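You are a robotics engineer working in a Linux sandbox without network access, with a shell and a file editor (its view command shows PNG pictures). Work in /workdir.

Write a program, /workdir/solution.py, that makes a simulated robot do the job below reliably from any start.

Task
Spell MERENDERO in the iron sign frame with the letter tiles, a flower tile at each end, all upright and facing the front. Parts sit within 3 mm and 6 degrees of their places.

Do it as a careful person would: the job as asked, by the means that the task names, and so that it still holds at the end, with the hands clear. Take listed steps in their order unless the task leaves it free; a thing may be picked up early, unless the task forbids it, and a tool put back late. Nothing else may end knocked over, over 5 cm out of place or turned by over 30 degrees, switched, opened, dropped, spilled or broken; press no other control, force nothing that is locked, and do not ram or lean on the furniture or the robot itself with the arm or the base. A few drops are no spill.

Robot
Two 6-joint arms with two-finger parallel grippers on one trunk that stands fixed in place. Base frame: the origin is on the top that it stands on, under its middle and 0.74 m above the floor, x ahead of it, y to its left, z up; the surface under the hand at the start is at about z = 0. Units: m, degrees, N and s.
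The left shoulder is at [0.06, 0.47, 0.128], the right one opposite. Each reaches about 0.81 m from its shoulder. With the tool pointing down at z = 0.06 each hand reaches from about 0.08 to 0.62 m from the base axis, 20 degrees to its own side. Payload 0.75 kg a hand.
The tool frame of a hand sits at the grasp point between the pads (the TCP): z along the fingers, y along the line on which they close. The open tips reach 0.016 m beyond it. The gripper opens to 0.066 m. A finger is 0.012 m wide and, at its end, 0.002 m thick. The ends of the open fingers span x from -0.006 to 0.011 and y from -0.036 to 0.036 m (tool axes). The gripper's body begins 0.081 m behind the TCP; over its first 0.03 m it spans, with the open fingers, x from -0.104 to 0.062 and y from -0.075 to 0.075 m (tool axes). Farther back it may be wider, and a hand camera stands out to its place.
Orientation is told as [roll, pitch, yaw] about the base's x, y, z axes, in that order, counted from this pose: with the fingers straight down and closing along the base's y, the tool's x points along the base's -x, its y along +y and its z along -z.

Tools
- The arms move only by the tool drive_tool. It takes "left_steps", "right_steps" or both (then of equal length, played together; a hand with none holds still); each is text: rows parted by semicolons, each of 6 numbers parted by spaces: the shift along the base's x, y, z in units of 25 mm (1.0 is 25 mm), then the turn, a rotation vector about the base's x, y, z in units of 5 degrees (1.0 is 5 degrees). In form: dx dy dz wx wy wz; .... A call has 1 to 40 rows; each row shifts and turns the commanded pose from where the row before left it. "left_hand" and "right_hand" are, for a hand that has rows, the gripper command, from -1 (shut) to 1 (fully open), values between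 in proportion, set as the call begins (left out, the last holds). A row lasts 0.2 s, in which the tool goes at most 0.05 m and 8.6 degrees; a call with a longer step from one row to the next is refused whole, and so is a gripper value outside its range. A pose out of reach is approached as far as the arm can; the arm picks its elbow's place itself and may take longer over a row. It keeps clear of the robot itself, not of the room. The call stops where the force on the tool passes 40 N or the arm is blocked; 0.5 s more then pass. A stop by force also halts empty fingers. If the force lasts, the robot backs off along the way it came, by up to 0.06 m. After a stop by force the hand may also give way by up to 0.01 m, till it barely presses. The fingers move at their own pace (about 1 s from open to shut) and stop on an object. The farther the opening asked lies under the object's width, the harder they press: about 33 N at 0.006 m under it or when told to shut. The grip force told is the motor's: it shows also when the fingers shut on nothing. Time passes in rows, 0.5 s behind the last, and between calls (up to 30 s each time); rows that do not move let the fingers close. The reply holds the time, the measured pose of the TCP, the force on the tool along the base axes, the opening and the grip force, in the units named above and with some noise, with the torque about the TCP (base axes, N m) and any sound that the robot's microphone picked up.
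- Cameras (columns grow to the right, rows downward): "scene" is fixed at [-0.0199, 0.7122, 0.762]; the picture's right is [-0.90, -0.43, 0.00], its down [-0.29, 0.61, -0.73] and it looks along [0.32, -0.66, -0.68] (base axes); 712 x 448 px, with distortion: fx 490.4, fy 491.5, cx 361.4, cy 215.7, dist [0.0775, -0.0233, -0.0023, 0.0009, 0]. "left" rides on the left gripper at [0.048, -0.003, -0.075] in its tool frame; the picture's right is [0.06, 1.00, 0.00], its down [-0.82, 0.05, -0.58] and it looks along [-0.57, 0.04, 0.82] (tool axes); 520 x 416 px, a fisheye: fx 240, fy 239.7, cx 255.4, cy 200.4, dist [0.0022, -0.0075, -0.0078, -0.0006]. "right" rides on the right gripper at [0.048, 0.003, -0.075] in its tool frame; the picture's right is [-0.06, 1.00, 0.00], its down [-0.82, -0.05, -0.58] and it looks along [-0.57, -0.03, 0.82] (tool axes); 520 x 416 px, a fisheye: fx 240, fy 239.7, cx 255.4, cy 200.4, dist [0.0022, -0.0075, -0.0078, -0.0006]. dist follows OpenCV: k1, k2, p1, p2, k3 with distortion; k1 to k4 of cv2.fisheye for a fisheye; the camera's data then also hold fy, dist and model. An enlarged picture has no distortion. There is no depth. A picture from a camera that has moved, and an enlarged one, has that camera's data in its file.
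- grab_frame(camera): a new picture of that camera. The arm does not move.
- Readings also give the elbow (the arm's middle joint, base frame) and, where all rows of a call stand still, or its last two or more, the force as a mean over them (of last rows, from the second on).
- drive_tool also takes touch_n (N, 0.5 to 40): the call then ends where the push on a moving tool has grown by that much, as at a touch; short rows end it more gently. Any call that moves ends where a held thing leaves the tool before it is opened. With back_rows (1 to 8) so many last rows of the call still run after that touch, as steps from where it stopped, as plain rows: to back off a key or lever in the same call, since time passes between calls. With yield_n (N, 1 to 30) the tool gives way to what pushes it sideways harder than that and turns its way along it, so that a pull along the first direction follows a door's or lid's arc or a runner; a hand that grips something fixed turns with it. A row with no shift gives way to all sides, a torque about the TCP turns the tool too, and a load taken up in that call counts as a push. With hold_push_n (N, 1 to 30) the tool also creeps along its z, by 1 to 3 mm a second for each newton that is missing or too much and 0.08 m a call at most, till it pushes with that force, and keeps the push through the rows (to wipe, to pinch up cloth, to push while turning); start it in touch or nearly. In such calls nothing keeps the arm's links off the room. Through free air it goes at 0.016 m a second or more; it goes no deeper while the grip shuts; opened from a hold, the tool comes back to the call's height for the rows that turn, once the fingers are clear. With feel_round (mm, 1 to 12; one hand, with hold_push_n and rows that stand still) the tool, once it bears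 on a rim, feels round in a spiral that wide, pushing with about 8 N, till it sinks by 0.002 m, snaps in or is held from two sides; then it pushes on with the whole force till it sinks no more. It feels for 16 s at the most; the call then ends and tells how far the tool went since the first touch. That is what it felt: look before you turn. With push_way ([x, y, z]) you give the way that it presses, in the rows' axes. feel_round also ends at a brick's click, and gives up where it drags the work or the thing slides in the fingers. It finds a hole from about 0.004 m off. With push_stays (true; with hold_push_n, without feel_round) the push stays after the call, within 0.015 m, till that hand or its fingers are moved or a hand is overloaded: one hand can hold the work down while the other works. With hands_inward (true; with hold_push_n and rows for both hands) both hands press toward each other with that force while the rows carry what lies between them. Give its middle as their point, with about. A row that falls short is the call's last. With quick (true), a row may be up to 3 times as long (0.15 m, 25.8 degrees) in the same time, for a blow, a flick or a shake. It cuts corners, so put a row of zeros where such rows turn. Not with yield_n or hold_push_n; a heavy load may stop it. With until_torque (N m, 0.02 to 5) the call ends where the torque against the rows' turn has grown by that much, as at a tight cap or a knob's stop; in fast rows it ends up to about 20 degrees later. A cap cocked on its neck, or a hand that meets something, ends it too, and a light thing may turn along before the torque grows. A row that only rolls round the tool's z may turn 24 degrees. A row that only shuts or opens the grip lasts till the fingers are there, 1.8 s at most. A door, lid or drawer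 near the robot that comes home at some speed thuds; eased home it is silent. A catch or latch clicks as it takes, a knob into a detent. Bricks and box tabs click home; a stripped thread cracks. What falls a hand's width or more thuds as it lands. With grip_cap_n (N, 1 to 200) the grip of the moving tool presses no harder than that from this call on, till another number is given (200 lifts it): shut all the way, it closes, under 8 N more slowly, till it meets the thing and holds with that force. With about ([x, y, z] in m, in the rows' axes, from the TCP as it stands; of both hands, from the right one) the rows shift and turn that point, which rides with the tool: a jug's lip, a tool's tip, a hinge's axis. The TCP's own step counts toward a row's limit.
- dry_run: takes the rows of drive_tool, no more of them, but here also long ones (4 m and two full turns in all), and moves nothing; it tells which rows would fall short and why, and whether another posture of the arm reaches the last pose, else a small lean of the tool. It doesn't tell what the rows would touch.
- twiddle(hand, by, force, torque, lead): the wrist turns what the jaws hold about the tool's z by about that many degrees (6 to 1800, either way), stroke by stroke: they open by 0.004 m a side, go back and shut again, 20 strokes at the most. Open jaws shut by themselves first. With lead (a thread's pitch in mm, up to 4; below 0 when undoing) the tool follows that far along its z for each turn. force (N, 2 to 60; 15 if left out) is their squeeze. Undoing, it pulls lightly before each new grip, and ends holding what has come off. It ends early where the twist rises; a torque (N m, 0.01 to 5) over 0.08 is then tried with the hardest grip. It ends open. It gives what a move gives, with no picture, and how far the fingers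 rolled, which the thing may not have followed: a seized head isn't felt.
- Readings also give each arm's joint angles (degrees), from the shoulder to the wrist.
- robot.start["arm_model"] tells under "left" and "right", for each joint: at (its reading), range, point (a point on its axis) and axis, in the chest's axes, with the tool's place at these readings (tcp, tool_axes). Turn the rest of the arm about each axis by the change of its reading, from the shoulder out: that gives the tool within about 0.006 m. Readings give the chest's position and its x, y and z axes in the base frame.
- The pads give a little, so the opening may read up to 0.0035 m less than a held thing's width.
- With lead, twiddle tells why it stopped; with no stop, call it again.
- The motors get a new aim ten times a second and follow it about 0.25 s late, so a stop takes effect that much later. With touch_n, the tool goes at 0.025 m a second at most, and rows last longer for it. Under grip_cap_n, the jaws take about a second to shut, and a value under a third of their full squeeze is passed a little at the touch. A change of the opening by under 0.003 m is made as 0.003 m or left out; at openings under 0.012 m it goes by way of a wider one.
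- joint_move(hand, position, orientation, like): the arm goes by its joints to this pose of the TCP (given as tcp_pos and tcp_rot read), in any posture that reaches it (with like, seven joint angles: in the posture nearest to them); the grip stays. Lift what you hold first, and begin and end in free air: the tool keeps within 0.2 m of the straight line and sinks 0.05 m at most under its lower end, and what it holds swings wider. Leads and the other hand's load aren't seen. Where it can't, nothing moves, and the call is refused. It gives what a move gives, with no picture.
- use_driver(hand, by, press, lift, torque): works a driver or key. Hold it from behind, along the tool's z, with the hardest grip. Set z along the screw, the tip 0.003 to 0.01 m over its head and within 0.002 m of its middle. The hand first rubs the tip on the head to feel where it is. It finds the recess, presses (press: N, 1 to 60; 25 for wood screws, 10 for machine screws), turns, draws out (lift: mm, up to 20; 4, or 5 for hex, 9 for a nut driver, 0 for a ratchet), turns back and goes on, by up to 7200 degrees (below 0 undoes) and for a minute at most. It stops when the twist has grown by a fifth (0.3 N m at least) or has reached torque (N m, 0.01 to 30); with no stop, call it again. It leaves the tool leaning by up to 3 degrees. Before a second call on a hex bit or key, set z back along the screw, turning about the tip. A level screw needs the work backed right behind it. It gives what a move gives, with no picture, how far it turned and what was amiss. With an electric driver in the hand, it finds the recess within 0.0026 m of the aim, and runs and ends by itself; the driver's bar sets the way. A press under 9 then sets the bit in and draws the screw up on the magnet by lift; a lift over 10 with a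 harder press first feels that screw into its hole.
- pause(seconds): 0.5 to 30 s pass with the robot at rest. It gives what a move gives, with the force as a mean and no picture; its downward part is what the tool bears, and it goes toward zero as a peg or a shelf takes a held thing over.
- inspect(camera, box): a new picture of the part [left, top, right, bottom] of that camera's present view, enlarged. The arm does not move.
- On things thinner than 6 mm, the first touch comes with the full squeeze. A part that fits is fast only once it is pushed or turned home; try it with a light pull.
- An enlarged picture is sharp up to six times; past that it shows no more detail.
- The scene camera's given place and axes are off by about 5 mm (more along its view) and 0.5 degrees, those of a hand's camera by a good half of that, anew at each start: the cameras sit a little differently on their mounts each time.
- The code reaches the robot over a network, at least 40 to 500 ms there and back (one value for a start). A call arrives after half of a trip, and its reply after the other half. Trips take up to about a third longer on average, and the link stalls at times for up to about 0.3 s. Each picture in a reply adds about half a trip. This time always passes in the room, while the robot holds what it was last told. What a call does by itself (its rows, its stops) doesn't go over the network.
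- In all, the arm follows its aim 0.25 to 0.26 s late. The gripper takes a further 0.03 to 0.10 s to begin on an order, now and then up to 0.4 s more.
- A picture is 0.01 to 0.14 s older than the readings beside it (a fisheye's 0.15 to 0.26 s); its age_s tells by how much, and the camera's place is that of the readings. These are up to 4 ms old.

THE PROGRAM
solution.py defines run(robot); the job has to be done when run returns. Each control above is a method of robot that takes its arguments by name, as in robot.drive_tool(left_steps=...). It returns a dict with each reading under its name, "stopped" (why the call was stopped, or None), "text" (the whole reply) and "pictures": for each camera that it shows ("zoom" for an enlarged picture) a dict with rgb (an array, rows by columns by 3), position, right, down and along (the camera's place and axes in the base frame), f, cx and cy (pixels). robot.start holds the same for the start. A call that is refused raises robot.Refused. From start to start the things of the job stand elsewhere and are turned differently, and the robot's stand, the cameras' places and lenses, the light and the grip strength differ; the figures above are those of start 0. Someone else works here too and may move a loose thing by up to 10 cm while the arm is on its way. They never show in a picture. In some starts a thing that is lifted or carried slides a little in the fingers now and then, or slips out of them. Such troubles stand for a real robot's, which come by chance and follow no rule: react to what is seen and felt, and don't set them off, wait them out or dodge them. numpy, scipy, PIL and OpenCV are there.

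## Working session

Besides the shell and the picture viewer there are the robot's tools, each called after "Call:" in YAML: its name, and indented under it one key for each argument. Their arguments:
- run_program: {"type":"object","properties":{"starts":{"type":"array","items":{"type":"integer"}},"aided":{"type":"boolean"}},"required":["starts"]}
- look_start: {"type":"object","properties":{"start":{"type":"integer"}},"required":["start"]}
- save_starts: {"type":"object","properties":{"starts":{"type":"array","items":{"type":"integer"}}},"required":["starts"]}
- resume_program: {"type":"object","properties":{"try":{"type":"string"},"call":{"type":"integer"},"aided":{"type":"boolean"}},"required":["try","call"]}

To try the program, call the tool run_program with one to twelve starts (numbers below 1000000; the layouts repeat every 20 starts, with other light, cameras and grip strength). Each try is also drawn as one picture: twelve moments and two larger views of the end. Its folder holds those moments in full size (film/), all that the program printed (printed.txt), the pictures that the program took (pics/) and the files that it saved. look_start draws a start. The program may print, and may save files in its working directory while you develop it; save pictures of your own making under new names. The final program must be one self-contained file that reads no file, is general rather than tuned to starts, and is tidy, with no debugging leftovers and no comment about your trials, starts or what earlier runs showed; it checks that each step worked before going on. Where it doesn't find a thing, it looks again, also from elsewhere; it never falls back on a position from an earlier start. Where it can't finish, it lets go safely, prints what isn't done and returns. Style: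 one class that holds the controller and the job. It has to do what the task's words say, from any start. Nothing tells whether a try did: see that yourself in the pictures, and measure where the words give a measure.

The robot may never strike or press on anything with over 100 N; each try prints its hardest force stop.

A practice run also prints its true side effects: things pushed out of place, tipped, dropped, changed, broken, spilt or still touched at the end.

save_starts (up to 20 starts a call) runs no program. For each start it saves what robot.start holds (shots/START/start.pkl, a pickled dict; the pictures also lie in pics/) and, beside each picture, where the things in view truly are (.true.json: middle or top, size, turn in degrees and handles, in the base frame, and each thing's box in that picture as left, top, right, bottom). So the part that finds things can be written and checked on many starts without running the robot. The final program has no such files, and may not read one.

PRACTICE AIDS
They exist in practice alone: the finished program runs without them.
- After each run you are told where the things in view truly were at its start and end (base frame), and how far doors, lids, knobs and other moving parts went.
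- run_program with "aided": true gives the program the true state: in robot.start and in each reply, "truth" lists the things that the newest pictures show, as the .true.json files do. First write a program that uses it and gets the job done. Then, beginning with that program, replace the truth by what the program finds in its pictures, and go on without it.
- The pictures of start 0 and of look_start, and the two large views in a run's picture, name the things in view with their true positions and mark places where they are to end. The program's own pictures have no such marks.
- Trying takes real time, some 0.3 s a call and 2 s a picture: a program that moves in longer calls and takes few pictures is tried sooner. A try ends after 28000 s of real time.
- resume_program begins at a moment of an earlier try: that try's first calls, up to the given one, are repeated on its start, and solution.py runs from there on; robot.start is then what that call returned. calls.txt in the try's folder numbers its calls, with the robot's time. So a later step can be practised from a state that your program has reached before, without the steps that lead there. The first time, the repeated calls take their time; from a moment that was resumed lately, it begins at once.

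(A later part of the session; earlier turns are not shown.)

```bash
cd /workdir && sed -n 420,900p dev/core.py
```

```text
def all_grasps():
    """Tiles are held by their faces; grasps by the edges reach farther and turn fallen tiles."""
    grasps = []
    for side in (1, -1):
        closing = np.array([0, side, 0])
        for lean in (-10, 0, 10, 20, 30, 40, 55, 65):
            approach = turn(-closing * lean * DEG) @ (0, 0, -1)
            grasps.append(new_grasp(closing, approach, (0, 0, 13), ((lean - 8) / 25) ** 2))
        closing = np.array([side, 0, 0])
        for lean in range(-165, 181, 15):
            approach = about(0, lean * DEG) @ (0, 0, -1)
            depth = np.sign(approach[1].round(3)) * max(3 - 5.2 * abs(approach[2]), -0.5)
            for height in ([0] if abs(lean) == 90 else [-28 * np.sign(approach[2])]):
                grasps.append(new_grasp(closing, approach, (0, depth, height), 4 + abs(approach[2])))
    return grasps


GRASPS = all_grasps()
RELAY = 4  # cost of resting a tile on the table to change the arm or the grasp


# ---------------------------------------------------------------- pictures

def camera_pose(picture):
    axes = np.c_[picture["right"], picture["down"], picture["along"]]
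    return rigid(picture["position"], Rotation.from_matrix(axes).as_matrix())


def project(picture, points):
    """Pixels of points given in the camera's axes."""
    x, y, z = np.moveaxis(points, -1, 0)
    if picture.get("model") == "fisheye":
        radius = np.hypot(x, y) + 1e-12
        angle = np.arctan2(radius, z)
        scale = angle * np.polyval([*picture["dist"][::-1], 1], np.minimum(angle, 1.4) ** 2) / radius
        u, v = x * scale, y * scale
    else:
        u, v = x / np.maximum(z, 1e-4), y / np.maximum(z, 1e-4)
        if picture.get("dist") is not None:
            k1, k2, p1, p2, k3 = picture["dist"]
            r2 = np.minimum(u * u + v * v, 1.5)
            gain = np.polyval([k3, k2, k1, 1], r2)
            u, v = (u * gain + 2 * p1 * u * v + p2 * (r2 + 2 * u * u),
                    v * gain + p1 * (r2 + 2 * v * v) + 2 * p2 * u * v)
    return np.stack([picture["cx"] + picture["f"] * u, picture["cy"] + picture.get("fy", picture["f"]) * v], -1)


def in_picture(picture, pixels, border=3):
    height, width = picture["rgb"].shape[:2]
    inside = ((pixels > border) & (pixels < (width - 1 - border, height - 1 - border))).all(-1)
    if picture.get("model") == "fisheye":
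        inside &= np.linalg.norm(pixels - (picture["cx"], picture["cy"]), axis=-1) < 0.47 * width - border
    return inside


def sample(image, pixels):
    """Image values at a two-dimensional array of pixels."""
    pixels = np.clip(pixels, -1e4, 1e4).astype(np.float32)
    return cv2.remap(image, pixels[..., 0], pixels[..., 1], cv2.INTER_LINEAR, borderMode=cv2.BORDER_REPLICATE)


def log_colours(rgb):
    logs = np.log(np.asarray(rgb, np.float32) + 8)
    return np.stack([logs.mean(-1), logs[..., 0] - logs[..., 1], logs[..., 1] - logs[..., 2]], -1)


def plain_colours(logs):
    green = logs[..., 0] + (logs[..., 2] - logs[..., 1]) / 3
    return np.exp(np.stack([green + logs[..., 1], green, green - logs[..., 2]], -1)) - 8


def table_colour(colours, fallback):
    """The green of the table top, which sets a picture's white balance."""
    some = colours.reshape(-1, 3)[::5]
    green = (some[:, 0] > 4) & (np.abs(some[:, 1] + 0.08) < 0.09) & (np.abs(some[:, 2] - 0.25) < 0.14)
    return np.median(some[green], 0) if green.mean() > 0.04 else fallback


def look_shares(colours, table):
    """For each look, and last for none of them, how likely each pixel shows it."""
    *odds, blue = [np.exp(-0.5 * (((colours - table - look[:3]) / look[3:]) ** 2).sum(-1)) / look[3:].prod()
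                   for look in np.float32([*LOOKS.values(), BLUE_PRINT])]
    odds[WHITE] += blue
    odds = np.array(odds + [np.ones_like(blue)], np.float32)
    return odds / odds.sum(0)


def distance_field(area):
    """Each pixel's distance from an area, negative within it, and the slopes of that distance."""
    outside, inside = (cv2.distanceTransform(mask.astype(np.uint8), cv2.DIST_L2, 5) for mask in (~area, area))
    distance = cv2.GaussianBlur(np.clip(outside - inside, -200, 200), (0, 0), 1)
    return np.dstack([distance, *np.gradient(distance)[::-1]])


def edge_responses(view, edges, offsets):
    """How strongly the picture shows each expected edge at these pixel offsets across it."""
    across = edges.across[:, None]
    line = edges.pixels[:, None] + across * offsets[:, None]
    along = across[..., ::-1] * (1, -1)
    slope = sum(sample(view.smooth, line + shift * along + across) - sample(view.smooth, line + shift * along - across)
                for shift in (-1.5, 0, 1.5)) / 3
    means = np.array([look[:3] for look in LOOKS.values()]) + view.table
    ahead, behind = (plain_colours(means[looks] + np.outer(np.log(shades), (1, 0, 0)))
                     for looks, shades in zip(edges.looks.T, edges.shades.T))
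    step, grey = ahead - behind, unit(ahead + behind)
    light = grey * (step * grey).sum(1, keepdims=True)
    trust = np.where((edges.looks == DARK).any(1) | ~edges.strong, 1, 0.08)[:, None]
    responses = (slope * unit(step - light + trust * light)[:, None]).sum(2)
    return np.where(np.linalg.norm(step, axis=1)[:, None] > 1, responses, np.linalg.norm(slope, axis=2))


def nearest_peaks(view, edges, reach):
    """Offset in pixels and strength of the contrast nearest to each expected edge."""
    offsets = np.arange(-reach - 0.5, reach + 0.6, 0.5)
    responses = edge_responses(view, edges, offsets)
    before, middle, after = responses[:, :-2], responses[:, 1:-1], responses[:, 2:]
    peaks = np.where((middle >= before) & (middle > after), middle.clip(0), 0)
    best = np.arange(len(peaks)), (peaks * np.exp(-0.5 * (offsets[1:-1] / reach) ** 2)).argmax(1)
    between = 0.25 * (after - before)[best] / np.maximum((2 * middle - before - after)[best], 1e-3)
    return offsets[1:-1][best[1]] + between.clip(-0.3, 0.3), peaks[best]


def best_guess(score, size, rounds, random):
    """Cross-entropy search over standard normal variables; score takes guesses and the round."""
    mean, scatter = np.zeros(size), np.eye(size) * 1.3
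    for step in range(rounds):
        guesses = random.multivariate_normal(mean, scatter, 300, method="cholesky")
        guesses[0] = mean
        best = guesses[np.argsort(score(guesses, step) - 0.004 * (guesses ** 2).sum(1))[-25:]]
        mean, scatter = best.mean(0), 1.5 * np.cov(best.T) + 0.002 * np.eye(size)
    return mean


def outline_poses(outlines, random):
    """Poses of a tile that fill its outlines in several views, the best first.

    An outline is a camera's pose and points of the tile on the plane z = 1 of that camera.
    """
    ways = np.array([(np.cos(angle), np.sin(angle)) for angle in np.arange(0, 360, 15) * DEG]).T
    extents = [(inverse(camera), (points @ ways).max(0)) for camera, points in outlines]
    rays = [unit(camera[:3, :3] @ np.r_[points.mean(0), 1]) for camera, points in outlines]
    across = [np.eye(3) - np.outer(ray, ray) for ray in rays]
    middle = np.linalg.solve(sum(across), sum(part @ camera[:3, 3] for part, (camera, _) in zip(across, outlines)))

    def misses(twist, start):
        corners, excess = carry(start @ nudge(twist), CORNERS), []
        for to_camera, extent in extents:
            local = carry(to_camera, corners)
            excess += list(((local[:, :2] / local[:, 2:] @ ways).max(0) - extent) * local[0, 2])
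        partly_hidden = np.maximum(excess, 0) / 2
        return np.r_[excess - partly_hidden, 3 * np.minimum(corners[:, 2], 0)] / MM

    fits = []
    for rotation in Rotation.from_quat(random.normal(size=(30, 4))).as_matrix():
        start = rigid(middle, rotation)
        fit = least_squares(misses, np.zeros(6), loss="soft_l1", x_scale=spread(1, 2), max_nfev=40, args=(start,))
        fits.append((fit.cost, start @ nudge(fit.x)))
    poses = []
    for _, pose in sorted(fits, key=lambda entry: entry[0]):
        if all(cdist(carry(pose, CORNERS), carry(other, CORNERS)).min(1).max() > 4 * MM for other in poses):
            poses.append(pose)
    return poses


def best_block(inside, around, size):
    """Score and pose of the level rectangle that gathers most evidence on and round it."""
    u, v = (np.mgrid[-54:55, -54:55] * CELL).astype(np.float32)
    best = -np.inf, None
    for yaw in np.arange(0, 180, 3) * DEG:
        beyond = np.maximum(np.abs(u * np.cos(yaw) + v * np.sin(yaw)) - size[0] / 2,
                            np.abs(v * np.cos(yaw) - u * np.sin(yaw)) - size[1] / 2)
        scores = sum(cv2.filter2D(evidence, -1, mask.astype(np.float32), borderType=cv2.BORDER_CONSTANT)
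                     for evidence, mask in ((inside, beyond < 0), (around, (beyond > 0) & (beyond < 0.03))))
        cell = np.unravel_index(scores.argmax(), scores.shape)
        if scores[cell] > best[0]:
            best = scores[cell], rigid(TABLE_GRID[cell], about(2, yaw))
    return best[0] * CELL ** 2 / size[0] / size[1], best[1]


# ---------------------------------------------------------------- letters

ALPHABET = "MERNDO*"
GLYPH_ART = """
............ ............ ............ ............ ............ ............ .....++.....
............ +#####++#+.. ............ ++++....+++. .+#####+.... ............ .....++.....
.++.....+++. .+##+....#.. .+##++##+... .+##+....#.. ..##+++##+.. ..+#+.+##... ....+##+....
.###...+##+. .+##.....+.. .+##...##+.. .+###+...#.. ..##...+##+. .+##....##.. .+########+.
.++#...###.. .+##........ .+##...##+.. .+++##...#.. ..##....###. .##.....##+. .+###++###+.
.+.#+..+##.. .+##+..+.... .+##...##+.. .++.###..#.. ..##....###. .##.....+##. .+#+####+#+.
.+.##.#.+#.. .+###++#.... .+##++###... .++..##+.#.. ..##....###. .##.....+##. +##########+
.+..##+.+#.. .+##+..#.... .+##+###.... .++..+##+#.. ..##....###. .##.....+##. +##########+
.+..##..+#.. .+##+....... .+##.+##+... .++...+###.. ..##....###. .##.....##+. .+#+####+#+.
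.#..+#..##+. .+##+....... .+##..+##+.. .++....###.. ..##....##+. .+#+....##.. .+###++###+.
.+......+++. .+##+....++. .+##...###.. .++.....##.. ..##...+##+. ..+#...+#+.. .+########+.
............ .+##+++++++. +###+..+##++ ++++.....#.. .+##+++#+... ....++++.... ....+##+....
............ ++++++++++.. ............ ............ ............ ............ .....++.....
............ ............ ............ ............ ............ ............ .....++.....
"""
GLYPHS = [cv2.resize(np.float32([["#+.".index(mark) for mark in row] for row in GLYPH_ART.split()[k::len(ALPHABET)]]),
                     None, fx=2, fy=2) for k in range(len(ALPHABET))]
LEGIBLE = 0.75  # least likeness at which a glyph counts as read
UPENDED_HANDICAP = np.array([1 if letter in "O*" else 0.02 for letter in ALPHABET])  # these two read either way up
FACE_GRID = np.array([[(x, -4, z) for x in np.arange(-14.5, 15)] for z in np.arange(16.5, -17, -1)]) * MM


def likenesses(face):
    """How well the middle of a tile's face, at one pixel to the millimetre, matches each glyph."""
    grey = cv2.GaussianBlur(np.ascontiguousarray(face).mean(2), (0, 0), 0.7)
    return np.array([cv2.matchTemplate(grey, glyph, cv2.TM_CCOEFF_NORMED).max() for glyph in GLYPHS])


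class Setback(Exception):
    """A step did not work out; the job can go on from a fresh look."""


class SignSetter:
    """Finds the frame and the tiles, reads the tiles and sets them in their slots."""

    def __init__(self, robot):
        self.robot = robot
        self.random = np.random.default_rng(0)
        self.state, self.covariance = np.zeros(0), np.zeros((0, 0))
        self.arms = [self.new_arm("left", 1), self.new_arm("right", -1)]
        self.arms[0].other, self.arms[1].other = self.arms[::-1]
        self.scene_eye = self.new_thing(None, None, camera_pose(robot.start["pictures"]["scene"]), spread(5, 0.5))
        self.frame, self.racks, self.tiles = None, [], []
        self.facing_known = self.tiles_read = False
        self.failures = 0  # setbacks since a tile was last set
        self.at_rest = True
        self.table_colours = {}
        self.take_readings(robot.start)
        for arm in self.arms:
            arm.aim = arm.q

    # ------------------------------------------------------------ the filter

    def new_states(self, deviations):
        self.state = np.r_[self.state, np.zeros(len(deviations))]
        self.covariance = block_diag(self.covariance, np.diag(np.square(deviations)))
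        return slice(len(self.state) - len(deviations), len(self.state))

    def new_thing(self, kind, parent, base, deviations, **more):
        """Something that lies at `base` on its parent, but for a small unknown twist."""
        return Record(kind=kind, parent=parent, base=base, at=self.new_states(deviations), **more)

    def new_tile(self, parent, base, deviations):
        return self.new_thing("tile", parent, base, deviations, scores=np.zeros(len(ALPHABET)), letter=None, slot=None)

    def new_arm(self, name, side):
        start = self.robot.start
        arm = Record(kind="arm", name=name, side=side, shoulder=np.array([0.06, 0.47 * side, 0.128]),
                     offsets=self.new_states(np.array([1, 0.6, 0.6, 2, 2, 2]) * DEG),
                     sag=self.new_states(np.array([0, 0.6, 0.6, 0.6, 0.6, 0.3]) * DEG), q=None, held=None,
                     in_step=False, heading=np.zeros(6), lag=LAG.copy(), lag_doubt=np.eye(4) * LAG_SPREAD[..., None] ** 2)
        arm.tool = self.new_thing("hand", arm, np.eye(4), WOBBLE)
        mount = inverse(read_pose(start, name)) @ camera_pose(start["pictures"][name])
        arm.eye = self.new_thing(None, arm.tool, mount, spread(2, 0.25))
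        arm.fingers = [self.new_thing(kind, arm.tool, np.eye(4), spread((0, 0.15, 0), 0))
                       for kind in ("finger+", "finger-")]
        return arm

    def locate(self, thing, state=None):
        """A thing's pose, and the twist about the base's origin that each state entry gives it."""
        state = self.state if state is None else state
        if thing is None:
            return np.eye(4), np.zeros((6, len(state)))
        if thing.kind == "arm":
            q = thing.q + state[thing.offsets] + state[thing.sag] * thing.levers
            twists = np.zeros((6, len(state)))
            twists[:, thing.offsets] = joint_twists(thing.shoulder, q)
            twists[:, thing.sag] = twists[:, thing.offsets] * thing.levers
            return tool_pose(thing.shoulder, q), twists
        pose, twists = self.locate(thing.parent, state)
        pose = pose @ thing.base @ nudge(state[thing.at])
        twists[:, thing.at] = adjoint(pose)
        return pose, twists

    def pose(self, thing):
        return self.locate(thing)[0]

    def loosen(self, thing, deviations, keep=1.0, pivot=(0, 0, 0)):
        """Adds doubt about a thing's pose, keeping only a share of what is known of it."""
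        self.state[thing.at] *= keep
        self.covariance[thing.at] *= np.reshape(keep, (-1, 1))
        self.covariance[:, thing.at] *= keep
        root = adjoint(rigid(pivot)) * deviations
        self.covariance[thing.at, thing.at] += root @ root.T

    def attach(self, thing, parent, pose=None):
        """Lets a thing ride on a new parent from now on, at a new pose if one is given."""
        present, twists = self.locate(thing)
        pose = present if pose is None else pose
        carrier, carrier_twists = self.locate(parent)
        change = np.eye(len(self.state))
        change[thing.at] = adjoint(inverse(pose)) @ (twists - carrier_twists)
        self.covariance = change @ self.covariance @ change.T
        self.state[thing.at] = 0
        thing.parent, thing.base = parent, inverse(carrier) @ pose

    def take_readings(self, reply):
        self.at_rest = False
        for arm in self.arms:
            arm.read = read_pose(reply, arm.name)
            q = joint_angles(arm.shoulder, arm.read)
            if arm.q is not None:
                keep = wobble_kept(q - arm.q)
                self.loosen(arm.tool, WOBBLE * np.sqrt(1 - keep ** 2), keep)
            arm.q, arm.levers = q, gravity_levers(arm.shoulder, q)
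            arm.width = reply[arm.name + "_gripper_width"]
            for finger, side in zip(arm.fingers, (1, -1)):
                finger.base = rigid((0, side * arm.width / 2, 0))

    # ------------------------------------------------------------ seeing

    def things(self):
        return [thing for thing in [self.frame, *self.racks, *self.tiles] if thing is not None]

    def robot_parts(self, arms, state=None):
        parts = [("mast", np.eye(4))]
        for arm in self.arms:
            parts.append(("foot", rigid(arm.shoulder * (1, 1, 0))))
        for arm in arms:
            parts += [("link", link) for link in link_poses(arm.shoulder, arm.q)[:2]]
            parts += [(part.kind, self.locate(part, state)[0]) for part in [arm.tool, *arm.fingers]]
        return parts

    def scene(self, state=None, without=(), arms=None):
        """All solids in the base's axes, for casting rays."""
        parts = [(thing.kind, self.locate(thing, state)[0], thing) for thing in self.things()
                 if not any(thing is other for other in without)]
        parts += [(kind, pose, None) for kind, pose in [("table", np.eye(4))] + self.robot_parts(arms or self.arms, state)]
        scene = Record(planes=[], centres=[], radii=[], looks=[], shades=[], owners=[])
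        for kind, pose, thing in parts:
            form = SHAPES[kind]
            normals = form.planes[..., :3] @ pose[:3, :3].T
            planes = np.dstack([normals, form.planes[..., 3] - normals @ pose[:3, 3]])
            scene.planes += [faces[:count] for faces, count in zip(planes, form.faces)]
            scene.centres += list(carry(pose, form.bounds.mean(1)))
            scene.radii += list(np.linalg.norm(np.ptp(form.bounds, axis=1), axis=1) / 2)
            scene.looks += form.looks
            scene.shades += form.shades
        scene.centres, scene.radii = np.array(scene.centres), np.array(scene.radii)
        scene.looks, scene.shades = np.array(scene.looks + [UNKNOWN]), np.array(scene.shades + [(1, 1)])
        return scene

    def new_view(self, arm, picture):
        """Prepares a picture of an arm's camera, or of the scene camera if arm is None."""
        eye, holder = (arm.eye, arm.read) if arm else (self.scene_eye, np.eye(4))
        smooth = cv2.GaussianBlur(picture["rgb"].astype(np.float32), (0, 0), 0.7)
        colours = log_colours(smooth)
        table = table_colour(colours, self.table_colours.get(eye.at.start, np.array([4.9, -0.08, 0.25])))
        self.table_colours[eye.at.start] = table
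        return Record(picture=picture, eye=eye, lens=inverse(holder @ eye.base) @ camera_pose(picture),
                      smooth=smooth, table=table, shares=look_shares(colours, table))

    def camera(self, view, state=None):
        return self.locate(view.eye, state)[0] @ view.lens

    def edges(self, view, group, state):
        """Points on the visible edges of some things, what lies beside them, and their slopes in the state."""
        eye, eye_twists = self.locate(view.eye, state)
        to_camera, origin = inverse(eye @ view.lens), (eye @ view.lens)[:3, 3]
        placed = [self.locate(thing, state) for thing in group]
        edges = joined([rim_points(thing.kind, pose, origin, view.picture["f"], owner)
                        for owner, (thing, (pose, _)) in enumerate(zip(group, placed))])
        local = carry(to_camera, edges.points)
        edges.pixels = project(view.picture, local)
        edges = subset(edges, in_picture(view.picture, edges.pixels) & (local[:, 2] > 0.01))
        scene = self.scene(state)
        edges = subset(edges, cast_rays(scene, origin, edges.rays)[0] > edges.distances - 0.5 * MM)

        hits = [cast_rays(scene, origin, unit(edges.rays + edges.sides * offset / view.picture["f"]))
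                for offset in (2.5, -2.5)]
        depths, bodies, normals = (np.stack(pair, 1) for pair in zip(*hits))
        edges.looks = scene.looks[bodies]
        edges.shades = np.where(normals[..., 2] > 0.6, scene.shades[bodies, 0], scene.shades[bodies, 1])
        read = np.array([thing.kind == "tile" and thing.letter is not None for thing in group])[edges.owners]
        known = (edges.looks != UNKNOWN).all(1)
        edges.strong = known & (edges.looks[:, 0] != edges.looks[:, 1]) & ~edges.printed
        edges.shades[~edges.strong & edges.narrow] = 1  # glazed faces may be lighter or darker
        edges.shades[edges.printed] = (0.3, 0.8)
        shaded = (edges.looks[:, 0] == DARK) & (edges.shades[:, 0] != edges.shades[:, 1])
        banded = edges.printed & read & (edges.looks == WHITE).all(1)
        lone = read & (edges.looks == (UNKNOWN, WHITE)).all(1) & (depths[:, 0] > edges.distances + 0.08)
        edges.looks[lone], edges.shades[lone] = WHITE, 1
        edges.telling = (edges.strong | banded | lone) & (edges.points[:, 2] > 1.5 * MM)  # shadows blur a thing's foot
        edges = subset(edges, (edges.strong | banded | lone | known & ~edges.printed & (shaded | edges.narrow))
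                       & (depths.min(1) > edges.distances - 0.02))

        steps = np.stack([project(view.picture, carry(to_camera, edges.points + 1e-5 * axis)) - edges.pixels
                          for axis in np.eye(3)], 2) / 1e-5
        across = unit((steps @ edges.directions[..., None])[..., 0])[:, ::-1] * (1, -1)
        edges.across = across * np.sign((across * (steps @ edges.sides[..., None])[..., 0]).sum(1))[:, None]
        twists = np.array([own - eye_twists for _, own in placed])
        edges.moves = np.dstack([steps, np.cross(edges.points[:, None], steps)]) @ twists[edges.owners]
        edges.slopes = (edges.across[..., None] * edges.moves).sum(1)
        edges.doubts = np.sqrt(np.abs((edges.slopes @ self.covariance * edges.slopes).sum(1)))
        edges.scales = view.picture["f"] / edges.distances * MM
        return subset(edges, ~edges.repeated | (edges.doubts < 6 * edges.scales))

    def main_modes(self, slopes, count=7):
        """The changes of state, one deviation each, that move these pixels most."""
        values, vectors = np.linalg.eigh(self.covariance)
        root = vectors * np.sqrt(np.maximum(values, 0))
        moved = slopes @ root
        return root @ np.linalg.eigh(moved.T @ moved)[1][:, -count:]

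    def fit_colours(self, view, edges, doubt):
        """The change of state that brings the points beside the edges into areas of their colours."""
        usual = np.cumsum(edges.strong) % (edges.strong.sum() // 250 + 1) == 0
        edges = subset(edges, edges.strong & (usual | edges.ends))
        modes = self.main_modes(edges.slopes, 14)
        moves = np.tile(edges.moves @ modes, (2, 1, 1))
        pixels = np.vstack([edges.pixels + offset * edges.across for offset in (2.5, -2.5)])
        looks = edges.looks.T.ravel()
        fields = {look: distance_field(view.shares.argmax(0) == look) for look in set(looks)}
        guesses = self.random.normal(size=(24, modes.shape[1])) * np.linspace(0, 1.5, 24)[:, None]
        for width in np.geomspace(doubt, 2, 16):
            places = pixels + np.moveaxis(moves @ guesses.T, 2, 0)
            found = np.zeros((*places.shape[:2], 3))
            for look, field in fields.items():
                found[:, looks == look] = sample(field, places[:, looks == look])
            misses = np.maximum(found[..., 0] + 1.5, 0) * in_picture(view.picture, places)
            slopes = np.einsum("gpi,pim->gpm", found[..., 1:], moves)
            weighted = slopes * (np.where(misses > 0, 0.05, 0) / (1 + (misses / width) ** 2) ** 2)[..., None]
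            normal = np.swapaxes(weighted, 1, 2) @ slopes + 1.5 * np.eye(modes.shape[1])
            guesses -= np.linalg.solve(normal, ((weighted * misses[..., None]).sum(1) + guesses)[..., None])[..., 0]
        costs = np.where(in_picture(view.picture, places), np.minimum(misses / 3, 1), 0.5).mean(1)
        return modes @ guesses[(costs + 0.002 * (guesses ** 2).sum(1)).argmin()]

    def fit_responses(self, view, edges, shift, weights, reach):
        """A further change of state that lays the edges on the strongest contrasts near them."""
        offsets = np.arange(-reach, reach + 0.1, 0.5)
        gains = np.log1p(np.maximum(edge_responses(view, edges, offsets), 0) / 4).astype(np.float32)
        modes = self.main_modes(edges.slopes) * shift
        moves, rows = edges.slopes @ modes, np.arange(len(gains))
        blurs = np.geomspace(reach / 2, 0.5, 7)

        def score(guesses, step):
            columns = np.clip(np.rint((guesses @ moves.T + reach) * 2), 0, len(offsets) - 1).astype(int)
            return ndimage.gaussian_filter1d(gains, blurs[step], axis=1)[rows, columns] @ weights / weights.sum()

        return modes @ best_guess(score, modes.shape[1], len(blurs), self.random)

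    def fit(self, view, group):
        """Fits things to a picture. Gives the new filter state and how much of each outline was found."""
        state = self.state.copy()
        result = Record(state=self.state, covariance=self.covariance, found=np.zeros(len(group)),
                        counts=np.zeros(len(group)), ends=np.ones(len(group)), total=0.0)
        for stage in ("colours", "responses", "wide", "narrow"):
            edges = self.edges(view, group, state)
            if edges.telling.sum() < 10:
                return result
            _, line, counts = np.unique(edges.lines, return_inverse=True, return_counts=True)
            telling = edges.telling
            deviation = np.hypot(0.3, 0.15 * edges.scales) * np.where(telling, 1, np.where(edges.narrow, 3, 1.7))
            weights = 1 / deviation ** 2 / np.maximum(counts[line] / 3, 1)
            doubt = max(np.percentile(edges.doubts, 95), 0.7 * edges.doubts[edges.ends].max(initial=0))
            if stage == "colours":
                if doubt > 4 and edges.strong.sum() >= 10:
                    state += self.fit_colours(view, edges, doubt)
            elif stage == "responses":
                if doubt > 1:
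                    shift = min(1, 4 / doubt)
                    state += self.fit_responses(view, edges, shift, np.sqrt(weights), np.ceil(3 * doubt * shift))
            else:
                reach = np.round(np.clip(np.median(edges.scales), 2, 4) * (1.5 if stage == "wide" else 1))
                offsets, strength = nearest_peaks(view, edges, reach)
                weights *= strength ** 2 / (strength ** 2 + 36)
                measured = offsets + edges.slopes @ (state - self.state)
                for width in (4, 2.5, 2):
                    misses = measured - edges.slopes @ (state - self.state)
                    robust = weights / (1 + (misses / deviation / width) ** 2) ** 2
                    information = edges.slopes.T @ (edges.slopes * robust[:, None])
                    covariance = np.linalg.solve(np.eye(len(state)) + self.covariance @ information, self.covariance)
                    state = self.state + covariance @ edges.slopes.T @ (robust * measured)
        good = (np.abs(misses) < np.maximum(1.7, edges.scales)) & (strength > 4.5)
        result.state, result.covariance, result.total = state, (covariance + covariance.T) / 2, good[telling].mean()
        result.counts = np.bincount(edges.owners[telling], minlength=len(group))
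        result.found = np.bincount(edges.owners[telling], good[telling], len(group)) / np.maximum(result.counts, 1)
```

```bash
cd /workdir && sed -n 900,1330p dev/core.py
```

```text
        result.found = np.bincount(edges.owners[telling], good[telling], len(group)) / np.maximum(result.counts, 1)
        ends = telling & edges.ends
        result.ends = (np.bincount(edges.owners[ends], good[ends], len(group)) + 2) / (
            np.bincount(edges.owners[ends], minlength=len(group)) + 2)
        result.edges, result.good, result.misses, result.strength = edges, good, misses, strength
        return result

    def observe(self, view):
        """Takes in a picture. Each thing's `seen` then tells if it was there, or is None if it was out of
        view; `confirmed` tells that its ends were in place too."""
        group = self.things()
        result = self.fit(view, group)
        if result.counts.any() and result.total < 0.7:
            self.loosen(view.eye.parent or view.eye, 3 * WOBBLE)
            result = max(result, self.fit(view, group), key=lambda entry: entry.total)
        for thing, found, count, ends in zip(group, result.found, result.counts, result.ends):
            thing.seen, thing.match, thing.ends = (bool(found > 0.5) if count >= 10 else None), found, ends
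            thing.confirmed = bool(thing.seen and ends > 0.5)
        agreeing = [thing for thing in group if thing.seen is not False]
        if any(thing.seen for thing in group):
            if len(agreeing) < len(group):
                result = self.fit(view, agreeing)
            self.state, self.covariance = result.state, result.covariance
        return view

    def take_picture(self, arm, points=None):
        """A new view; given points, it is enlarged to show just them."""
        name = arm.name if arm else "scene"
        if not self.at_rest:
            self.take_readings(self.robot.pause(seconds=0.5))
            self.at_rest = True
        if points is None:
            return self.new_view(arm, self.robot.grab_frame(camera=name)["pictures"][name])
        whole = self.robot.start["pictures"][name]
        pixels = project(whole, carry(inverse(self.pose(arm.eye if arm else self.scene_eye)), points))
        size = np.array(whole["rgb"].shape[1::-1])
        half = np.clip(np.ptp(pixels, axis=0).max() / 2 + 12, *((45, 140) if arm else (45, 200)))
        centre = np.clip((pixels.min(0) + pixels.max(0)) / 2, half, size - half)
        box = [int(value) for value in np.r_[centre - half, centre + half]]
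        return self.new_view(arm, self.robot.inspect(camera=name, box=box)["pictures"]["zoom"])

    def look(self, arm, points=None):
        return self.observe(self.take_picture(arm, points))

    def from_above(self, view, height, without=()):
        """For each look, how much a view shows it at the cells of a level plane, where nothing known is in the way."""
        cells = TABLE_GRID + (0, 0, height)
        scene, camera = self.scene(without=without), self.camera(view)
        local = carry(inverse(camera), cells)
        pixels = project(view.picture, local)
        bodies = cast_rays(scene, camera[:3, 3], unit(cells - camera[:3, 3]).reshape(-1, 3))[1]
        clear = ~np.isin(scene.looks[bodies], (WHITE, UNKNOWN)).reshape(cells.shape[:2])
        clear &= in_picture(view.picture, pixels) & (local[..., 2] > 0)
        return np.array([sample(share, pixels) * clear for share in view.shares])

    def face_print(self, view, pose, scene):
        """The front of a tile at this pose, rectified, and which of its points are in view."""
        camera = self.camera(view)
        points = carry(pose, FACE_GRID)
        rays = points - camera[:3, 3]
        distance = np.linalg.norm(rays, axis=-1)
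        local = carry(inverse(camera), points)
        pixels = project(view.picture, local)
        depth = cast_rays(scene, camera[:3, 3], unit(rays).reshape(-1, 3))[0].reshape(distance.shape)
        clear = (depth > distance - MM) & in_picture(view.picture, pixels) & (local[..., 2] > 0)
        sharpness = unit(rays.mean((0, 1))) @ pose[:3, 1] * view.picture["f"] / distance.mean() * MM
        return sample(view.smooth, pixels), clear, sharpness

    # ------------------------------------------------------------ moving

    def joints_for(self, arm, pose):
        """The joint readings at which the tool truly has this pose."""
        keep = wobble_kept(joint_angles(arm.shoulder, pose) - joint_angles(arm.shoulder, self.pose(arm.tool)))
        q = joint_angles(arm.shoulder, pose @ inverse(nudge(keep * self.state[arm.tool.at])))
        q -= self.state[arm.offsets]
        return q - self.state[arm.sag] * gravity_levers(arm.shoulder, q)

    def within_reach(self, arm, pose, reach=REACH):
        """The pose, drawn toward the shoulder as far as need be."""
        wrist = carry(pose, (0, 0, -HAND)) - arm.shoulder
        share = min(1, np.sqrt(max(reach ** 2 - wrist[2] ** 2, 0)) / np.hypot(*wrist[:2]))
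        return rigid(wrist * (1, 1, 0) * (share - 1)) @ pose

    def strain(self, arm, pose):
        """How near a pose takes the arm to its limits; infinite beyond them."""
        span = np.linalg.norm(carry(pose, (0, 0, -HAND)) - arm.shoulder)
        if span > REACH - 6 * MM:
            return np.inf
        q = joint_angles(arm.shoulder, pose)
        room = np.minimum(q - JOINT_RANGE[0], JOINT_RANGE[1] - q).min()
        if room < 2 * DEG:
            return np.inf
        return (max(0, span - 0.54) / 0.04) ** 2 + max(0, 1 - room / (20 * DEG)) ** 2 + 0.3 * q[3] ** 2 + 0.05 * abs(q[5])

    def follow(self, arm, path, opening=None, free=True):
        """Drives an arm through joint readings, aiming past each by the friction of its joints."""
        aim, q, moved, rows = arm.aim, arm.q, np.zeros(6, bool), []
        for goal in path:
            goal = np.clip(goal, JOINT_RANGE[0] - DEG, JOINT_RANGE[1] + DEG)
            moving = np.abs(goal - q) > 0.04 * DEG
            arm.heading = np.where(moving, np.sign(goal - q), arm.heading)
            lag = (arm.lag * lag_terms(gravity_levers(arm.shoulder, goal), arm.heading)).sum(1)
            next_aim = np.where(moving, goal + lag, aim)
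            rows += rows_between(arm.shoulder, aim, next_aim)
            aim, q, moved = next_aim, np.where(moving, goal, q), moved | moving
        before = arm.q
        self.drive(arm, rows, opening)
        arm.aim = aim
        if free:
            self.learn_friction(arm, moved, arm.q - before)

    def drive(self, arm, rows, opening=None):
        hand = {} if opening is None or arm.held else {arm.name + "_hand": float(np.clip(2 * opening / FULL_OPENING - 1, -1, 1))}
        for first in range(0, len(rows), 40):
            text = "; ".join(" ".join(f"{value:.4f}" for value in row) for row in rows[first:first + 40])
            reply = self.robot.drive_tool(**{arm.name + "_steps": text}, **hand)
            self.take_readings(reply)
            trouble = reply["stopped"] or any("as far as" in key for key in reply) and "out of reach"
            if arm.held and arm.width < 3 * MM:
                self.forget(arm.held)
                arm.held, trouble = None, "a tile slipped out of its fingers"
            if trouble:
                arm.aim, arm.heading, arm.in_step = arm.q, np.zeros(6), False
                raise Setback(f"the {arm.name} arm stopped: {trouble}")

    def learn_friction(self, arm, moved, change):
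        arm.lag_doubt += np.diag(np.square([0.03, 0, 0.02, 0])) * DEG ** 2 * (1.05 - wobble_kept(change) ** 2)
        wrist = carry(tool_pose(arm.shoulder, arm.q), (0, 0, -HAND))
        slopes = adjoint(rigid(-wrist)) @ joint_twists(arm.shoulder, arm.q)
        scatter = np.minimum(JITTER * np.linalg.norm(np.linalg.pinv(slopes)[:, :3], axis=1), DEG) + 0.07 * DEG
        for joint, terms in enumerate(lag_terms(arm.levers, arm.heading)):
            if moved[joint]:
                doubt = arm.lag_doubt[joint]
                gain = doubt @ terms / (terms @ doubt @ terms + scatter[joint] ** 2)
                arm.lag[joint] += gain * (arm.aim[joint] - arm.q[joint] - terms @ arm.lag[joint])
                doubt -= np.outer(gain, terms @ doubt)

    def grip(self, arm, opening):
        self.drive(arm, [np.zeros(6)], opening)

    def straight(self, arm, *poses, speed=0.1, **options):
        """Moves the tool along lines through some poses."""
        way = eased([self.pose(arm.tool), *poses], speed)
        self.follow(arm, [self.joints_for(arm, self.within_reach(arm, step)) for step in way], **options)

    def settle(self, arm, pose, point, tolerance):
        """Corrects the tool's pose till a point that rides on it is where it should be."""
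        for _ in range(3):
            present = self.pose(arm.tool)
            if (np.linalg.norm((carry(present, point) - carry(pose, point)) * (1, 1, 0.6)) < tolerance
                    and np.linalg.norm(turn_vector(present[:3, :3].T @ pose[:3, :3])) < 1.5 * DEG):
                return
            self.straight(arm, pose)

    def cruising(self, arm, pose):
        """The pose, lifted till the hand and its load pass over everything."""
        points = hand_points(arm.width)[0]
        if arm.held:
            points = np.vstack([points, carry(arm.held.base, SKINS["tile"])])
        return self.within_reach(arm, raised(pose, max(0, CRUISE - carry(pose, points)[:, 2].min())))

    def flight(self, arm, pose):
        """Joint readings that take the hand up, over everything and down to a pose."""
        present = self.pose(arm.tool)
        first, last = (joint_angles(arm.shoulder, self.cruising(arm, end)) for end in (present, pose))
        shares = np.linspace(0, 1, 2 + int(np.abs(last - first).max() / (8 * DEG)))
        over = [self.cruising(arm, tool_pose(arm.shoulder, first + share * (last - first))) for share in shares]
        return [self.joints_for(arm, self.within_reach(arm, step)) for step in eased([present, *over, pose], 0.2)]

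    def passes(self, arm, path):
        """Whether an arm keeps well clear of the other arm and of the trunk all along a path."""
        centres, radii = arm_balls(arm.other.shoulder, arm.other.q)
        own, own_radii = (np.concatenate(part) for part in zip(*[arm_balls(arm.shoulder, q) for q in path]))
        room = np.minimum((cdist(own, centres) - radii).min(1), np.hypot(own[:, 0], own[:, 1]))
        return (room - own_radii).min() > 0.04

    def fly(self, arm, pose, opening=None):
        if not arm.in_step:
            self.get_in_step(arm)
        self.follow(arm, self.flight(arm, pose), opening)

    def travel(self, arm, pose, opening=None):
        """Flies to a pose, after sending the other arm away if it is in the way."""
        if not self.passes(arm, self.flight(arm, pose)):
            self.park(arm.other)
        self.fly(arm, pose, opening)

    def get_in_step(self, arm):
        """Gives the arm an absolute aim, so that the rows start from a known command."""
        above = self.cruising(arm, self.pose(arm.tool))
        if above[2, 3] > self.pose(arm.tool)[2, 3] + 2 * MM:
            self.straight(arm, above, free=False)
        aim = arm.q
        pose = tool_pose(arm.shoulder, aim)
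        angles = Rotation.from_matrix(pose[:3, :3] * (-1, 1, -1)).as_euler("xyz", degrees=True)
        self.take_readings(self.robot.joint_move(hand=arm.name, position=pose[:3, 3].tolist(),
                                                 orientation=angles.tolist()))
        arm.aim, arm.in_step = aim, True

    def park(self, arm):
        self.fly(arm, rigid((0.3, 0.53 * arm.side, 0.26), about(1, np.pi)))

    def boxes(self, without=None):
        """Everything that stands still, as boxes."""
        parts = [(thing.kind, self.pose(thing)) for thing in self.things() if thing is not without]
        poses, halves = [], []
        for kind, pose in parts + self.robot_parts([]) + [("table", np.eye(4))]:
            bounds = FRAME_BOXES if kind == "frame" else SHAPES[kind].bounds
            poses += [pose @ rigid(corners.mean(0)) for corners in bounds]
            halves += list(np.ptp(bounds, axis=1) / 2)
        return np.array(poses), np.array(halves)

    def viewpoints(self, point, normals, asides=(33, 10), heights=(45, 55, 65, 80), distances=(0.27,), arms=None):
        """Yields arms and tool poses from which a face at a point is seen well, the best first.

        Heights are the angles of the line of sight, asides those between it and the fingers.
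        """
        found = []
        for normal, swing, height in product(normals, (0, -20, 20, -40, 40, -60, 60, -100, 100, -140, 140, 180), heights):
            sight = about(2, np.arctan2(normal[1], normal[0]) + swing * DEG) @ about(1, -(height + 90) * DEG)
            squareness = -sight[:, 2] @ normal
            for arm, aside, distance in product(arms or self.arms, asides, distances) if squareness > 0.2 else ():
                rotation = sight @ about(1, -aside * DEG) @ about(2, np.pi)
                pose = rigid(point - distance * sight[:, 2] - rotation @ arm.eye.base[:3, 3], rotation)
                merit = squareness - 0.08 * self.strain(arm, pose) - 0.7 * distance - 0.4 * bool(arm.held)
                merit += 0.06 * self.failures * self.random.random()
                if merit > -1 and not (arm.held and aside > 10):
                    found.append((merit, arm, pose))
        boxes, (points, _) = self.boxes(), hand_points(FULL_OPENING)
        for _, arm, pose in sorted(found, key=lambda entry: -entry[0]):
            if gaps(boxes, carry(pose, points)).min() > (0.08 if arm.held else 0.03):
                yield arm, pose

    # ------------------------------------------------------------ finding the things

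    def overview(self):
        """Views of the table from the scene camera and from both hands, held high."""
        views = []
        ahead, aside, yaw = [(0.25, 0.25, 20), (0.35, 0.22, 0), (0.2, 0.42, 60), (0.38, 0.4, 30)][self.failures // 2 % 4]
        for arm in self.arms:
            rotation = about(2, -arm.side * yaw * DEG) @ about(1, 173 * DEG)
            self.travel(arm, rigid((ahead, aside * arm.side, 0.36), rotation), FULL_OPENING)
        for arm in self.arms:
            views.append(self.take_picture(arm))
            result = self.fit(views[-1], arm.fingers)
            if result.total > 0.7:
                self.state, self.covariance = result.state, result.covariance
        return views + [self.take_picture(None)]

    def agreement(self, views, group):
        """How many edge points of some things the views confirm, less those that they deny."""
        results = [self.fit(view, group) for view in views]
        return sum((result.found - 0.5) @ result.counts for result in results)

    def best_turn(self, views, thing, angle):
        """Turns a thing by the angle if that suits the views better; gives the margin."""
        group = [thing] + [tile for tile in self.tiles if tile.parent is thing]
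        pose = self.pose(thing)
        straight = self.agreement(views, group)
        self.attach(thing, None, pose @ nudge((0, 0, 0, 0, 0, angle)))
        turned = self.agreement(views, group)
        if straight >= turned:
            self.attach(thing, None, pose)
        return abs(straight - turned)

    def best_pose(self, view, tile, poses, penalties):
        """Fits a tile to a view from each of some poses, till one fit is plainly right, and keeps the best."""
        trials = []
        for pose, penalty in zip(poses, penalties):
            self.attach(tile, tile.parent, pose)
            result = self.fit(view, [tile])
            trials.append((result.found[0] + 0.2 * result.ends[0] - penalty, self.locate(tile, result.state)[0]))
            if trials[-1][0] > 1.05:
                break
        self.note('trials', np.array([t[0] for t in trials]))
        self.attach(tile, tile.parent, max(trials, key=lambda trial: trial[0])[1])

    def spot_frame(self, views):
        """The frame's rough pose, but for a half turn; None if no view shows it."""
        found = []
        for view in views:
            table, base, rack, _, dark, _ = self.from_above(view, FRAME_SIZE[2], self.things())
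            found.append(best_block(base + 0.6 * dark - table - 0.5 * rack, 0.2 * table - base, FRAME_SIZE))
        score, pose = max(found, key=lambda entry: entry[0])
        return pose if score > 0.5 else None

    def spot_racks(self, views):
        found, poses = [], []
        for view in views:
            table, base, rack, white, _, _ = self.from_above(view, RACK_SIZE[2], self.things())
            inside = rack + 0.3 * white - table - base
            for _ in range(2):
                found.append(best_block(inside, 0.2 * table - rack - 0.2 * white, RACK_SIZE))
                inside[np.linalg.norm(TABLE_GRID - found[-1][1][:3, 3], axis=-1) < 0.11] = -1
        for score, pose in sorted(found, key=lambda entry: -entry[0]):
            if score > 0.5 and all(np.linalg.norm(pose[:3, 3] - other[:3, 3]) > 0.13 for other in poses):
                poses.append(pose)
        return poses[:2]

    def find_racks(self, views):
        """Finds both racks, and supposes a tile at every place of them."""
        poses = self.spot_racks(views)
        self.racks = [self.new_thing("rack", None, pose, ON_TABLE) for pose in poses]
        self.tiles = [self.new_tile(rack, rigid(place), IN_RACK) for rack in self.racks for place in RACK_PLACES]
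        for rack in self.racks:
            self.best_turn(views, rack, np.pi / 2)
            if self.pose(rack)[0, 1] < 0:  # the side toward the robot is read first
                self.attach(rack, None, self.pose(rack) @ HALF_TURN)
        confirmed = np.zeros(len(poses), bool)
        for view in sorted(views, key=lambda view: -self.agreement([view], self.things())):
            self.observe(view)
            confirmed |= [bool(rack.seen) for rack in self.racks]
        return confirmed.sum() == 2

    def find_frame(self, views):
        """Spots the frame and goes close to it; the first time, also to tell its open front from its back."""
        pose = self.spot_frame(views)
        if pose is None:
            return False
        self.frame = self.frame or self.new_thing("frame", None, pose, ON_TABLE)
        self.attach(self.frame, None, pose if pose[:3, 0] @ self.pose(self.frame)[:3, 0] > 0 else pose @ HALF_TURN)
        self.loosen(self.frame, ON_TABLE, 0.0)
        middle = carry(pose, (0, 0, 0.05))
        sides = [pose[:3, :3] @ (0, 0.45 * side, 0.89) for side in (1, -1)]
        for arm, viewpoint in islice(self.viewpoints(middle, sides, [8]), 0, 20, 4):
            self.travel(arm, viewpoint, FULL_OPENING)
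            views = [self.take_picture(arm), self.take_picture(arm, middle + [(-0.06, -0.06, 0), (0.06, 0.06, 0)])]
            margin = np.inf if self.facing_known else self.best_turn(views, self.frame, np.pi)
            self.note('margin', margin)
            if margin > 30 and self.observe(views[0]) and self.frame.confirmed:
                self.observe(views[1])
                self.facing_known = True
                return True
        return False

    def forget(self, tile):
        self.tiles = [other for other in self.tiles if other is not tile]

    def check_tiles(self):
        """Looks at every tile that is not in a hand, and forgets those that are not where they were."""
        unchecked = [tile for tile in self.tiles if not any(arm.held is tile for arm in self.arms)]
        while unchecked:
            tile, pose = unchecked[0], self.pose(unchecked[0])
            for attempt in range(3):
                near = [other for other in unchecked if np.linalg.norm(self.pose(other)[:3, 3] - pose[:3, 3]) < 0.15]
                self.view_tiles(near, [pose[:3, 1], -pose[:3, 1]], attempt)
                self.note('check', [(other.letter, other.seen, round(other.match, 2), round(other.ends, 2)) for other in near])
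                unchecked = [other for other in unchecked if not other.confirmed]
                if tile.confirmed:
                    break
            else:
                self.forget(unchecked.pop(0))

    def white_spots(self, views):
        """Places where the views show white that no known tile explains, the plainest first."""
        shares = sum(self.from_above(view, 0.01) for view in views)
        table = cv2.convexHull(np.argwhere(ndimage.binary_opening(shares[TABLE] > 0.6, iterations=2))[:, ::-1].astype(np.int32))
        table = cv2.fillConvexPoly(np.zeros(shares[0].shape, np.uint8), table, 1)
        white = cv2.blur(shares[WHITE] * ndimage.binary_erosion(table, iterations=4), (5, 5))
        spots = []
        while white.max() > 0.3 and len(spots) < 4:
            spots.append(TABLE_GRID[np.unravel_index(white.argmax(), white.shape)] + (0, 0, 0.02))
            white[np.linalg.norm(TABLE_GRID - spots[-1], axis=-1) < 0.07] = 0
        return spots

    def white_outline(self, view):
        """The outline of the largest white patch in an enlarged view that no known tile explains."""
        camera, scene, picture = self.camera(view), self.scene(), view.picture
        white = view.shares[WHITE, ::2, ::2] > 0.5
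        rows, columns = 2 * np.indices(white.shape)
        points = np.dstack([columns - picture["cx"], rows - picture["cy"]]) / picture["f"]
        rays = unit(np.dstack([points, np.ones(white.shape)])) @ camera[:3, :3].T
        looks = scene.looks[cast_rays(scene, camera[:3, 3], rays.reshape(-1, 3))[1]].reshape(white.shape)
        white &= ~ndimage.binary_dilation(np.isin(looks, (WHITE, UNKNOWN)), iterations=3)
        patches = ndimage.label(ndimage.binary_closing(ndimage.binary_opening(white, iterations=2), iterations=3))[0]
        sizes = np.bincount(patches[patches > 0], minlength=1)
        return [(camera, points[patches == sizes.argmax()])] if sizes.max() > 150 else []

    def find_stray(self, spot):
        """Looks at a spot from three sides for a tile that has fallen or been moved there."""
        outlines, first = [], self.random.uniform(0, 2 * np.pi)
        for bearing in first + np.array([0, 120, 240]) * DEG:
            for arm, viewpoint in islice(self.viewpoints(spot, [about(2, bearing) @ (0.6, 0, 0.8)], [10]), 1):
                self.travel(arm, viewpoint, FULL_OPENING)
                self.look(arm)
                view = self.look(arm, spot + block((-0.07, 0.07), (-0.07, 0.07), [0]))
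                outlines += self.white_outline(view)
        if len(outlines) < 2:
            return
        poses = outline_poses(outlines, self.random)[:6]
        tile = self.new_tile(None, poses[0], STRAY)
        self.tiles.append(tile)
        self.best_pose(view, tile, poses, 0.03 * np.arange(len(poses)))
        self.observe(view)
        self.note('stray', len(outlines), tile.seen, round(tile.match, 2), self.pose(tile)[:3, 3] / MM, self.pose(tile)[2, :3])
        self.identify(tile)
        if not tile.confirmed:
            self.forget(tile)
            return
        self.settle_on_table(tile)
        for slot in self.free_slots():
            offset = inverse(self.pose(self.frame) @ seat(slot)) @ self.pose(tile)
            if SIGN[slot] == tile.letter and np.abs(carry(offset, CORNERS) - CORNERS).max() < 2.5 * MM:
                self.take_as_seated(tile, slot)

    def settle_on_table(self, tile):
        """If a tile lies or stands on the table, makes it do so exactly."""
        pose = self.pose(tile)
        axis = np.abs(pose[2, :3]).argmax()
        if abs(pose[2, axis]) > np.cos(5 * DEG) and abs(pose[2, 3] - TILE[axis] / 2) < 3 * MM:
            levelled = turn(np.cross(pose[:3, axis], (0, 0, np.sign(pose[2, axis])))) @ pose[:3, :3]
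            self.attach(tile, None, rigid(np.r_[pose[:2, 3], TILE[axis] / 2], levelled))
            self.loosen(tile, on_table(self.pose(tile)), 0.0)

    # ------------------------------------------------------------ reading the tiles

    def read(self, view, tile):
        """Reads the face that a tile shows in a view; a blank face must be its back."""
        pose = self.pose(tile)
        if carry(inverse(pose), self.camera(view)[:3, 3])[1] > 0:
            pose = pose @ HALF_TURN
        face, clear, sharpness = self.face_print(view, pose, self.scene())
        if not tile.seen or clear.mean() < 0.97 or sharpness < 0.6:
            return
        scores, upended = likenesses(face), likenesses(face[::-1, ::-1]) - UPENDED_HANDICAP
        if upended.max() > scores.max():
            scores, pose = upended, pose @ UPENDED
        if np.log(face.mean(2) + 8).std() < 0.1:
            self.attach(tile, tile.parent, pose @ HALF_TURN)
        elif scores.max() > max(LEGIBLE, tile.scores.max()):
            self.attach(tile, tile.parent, pose)
```

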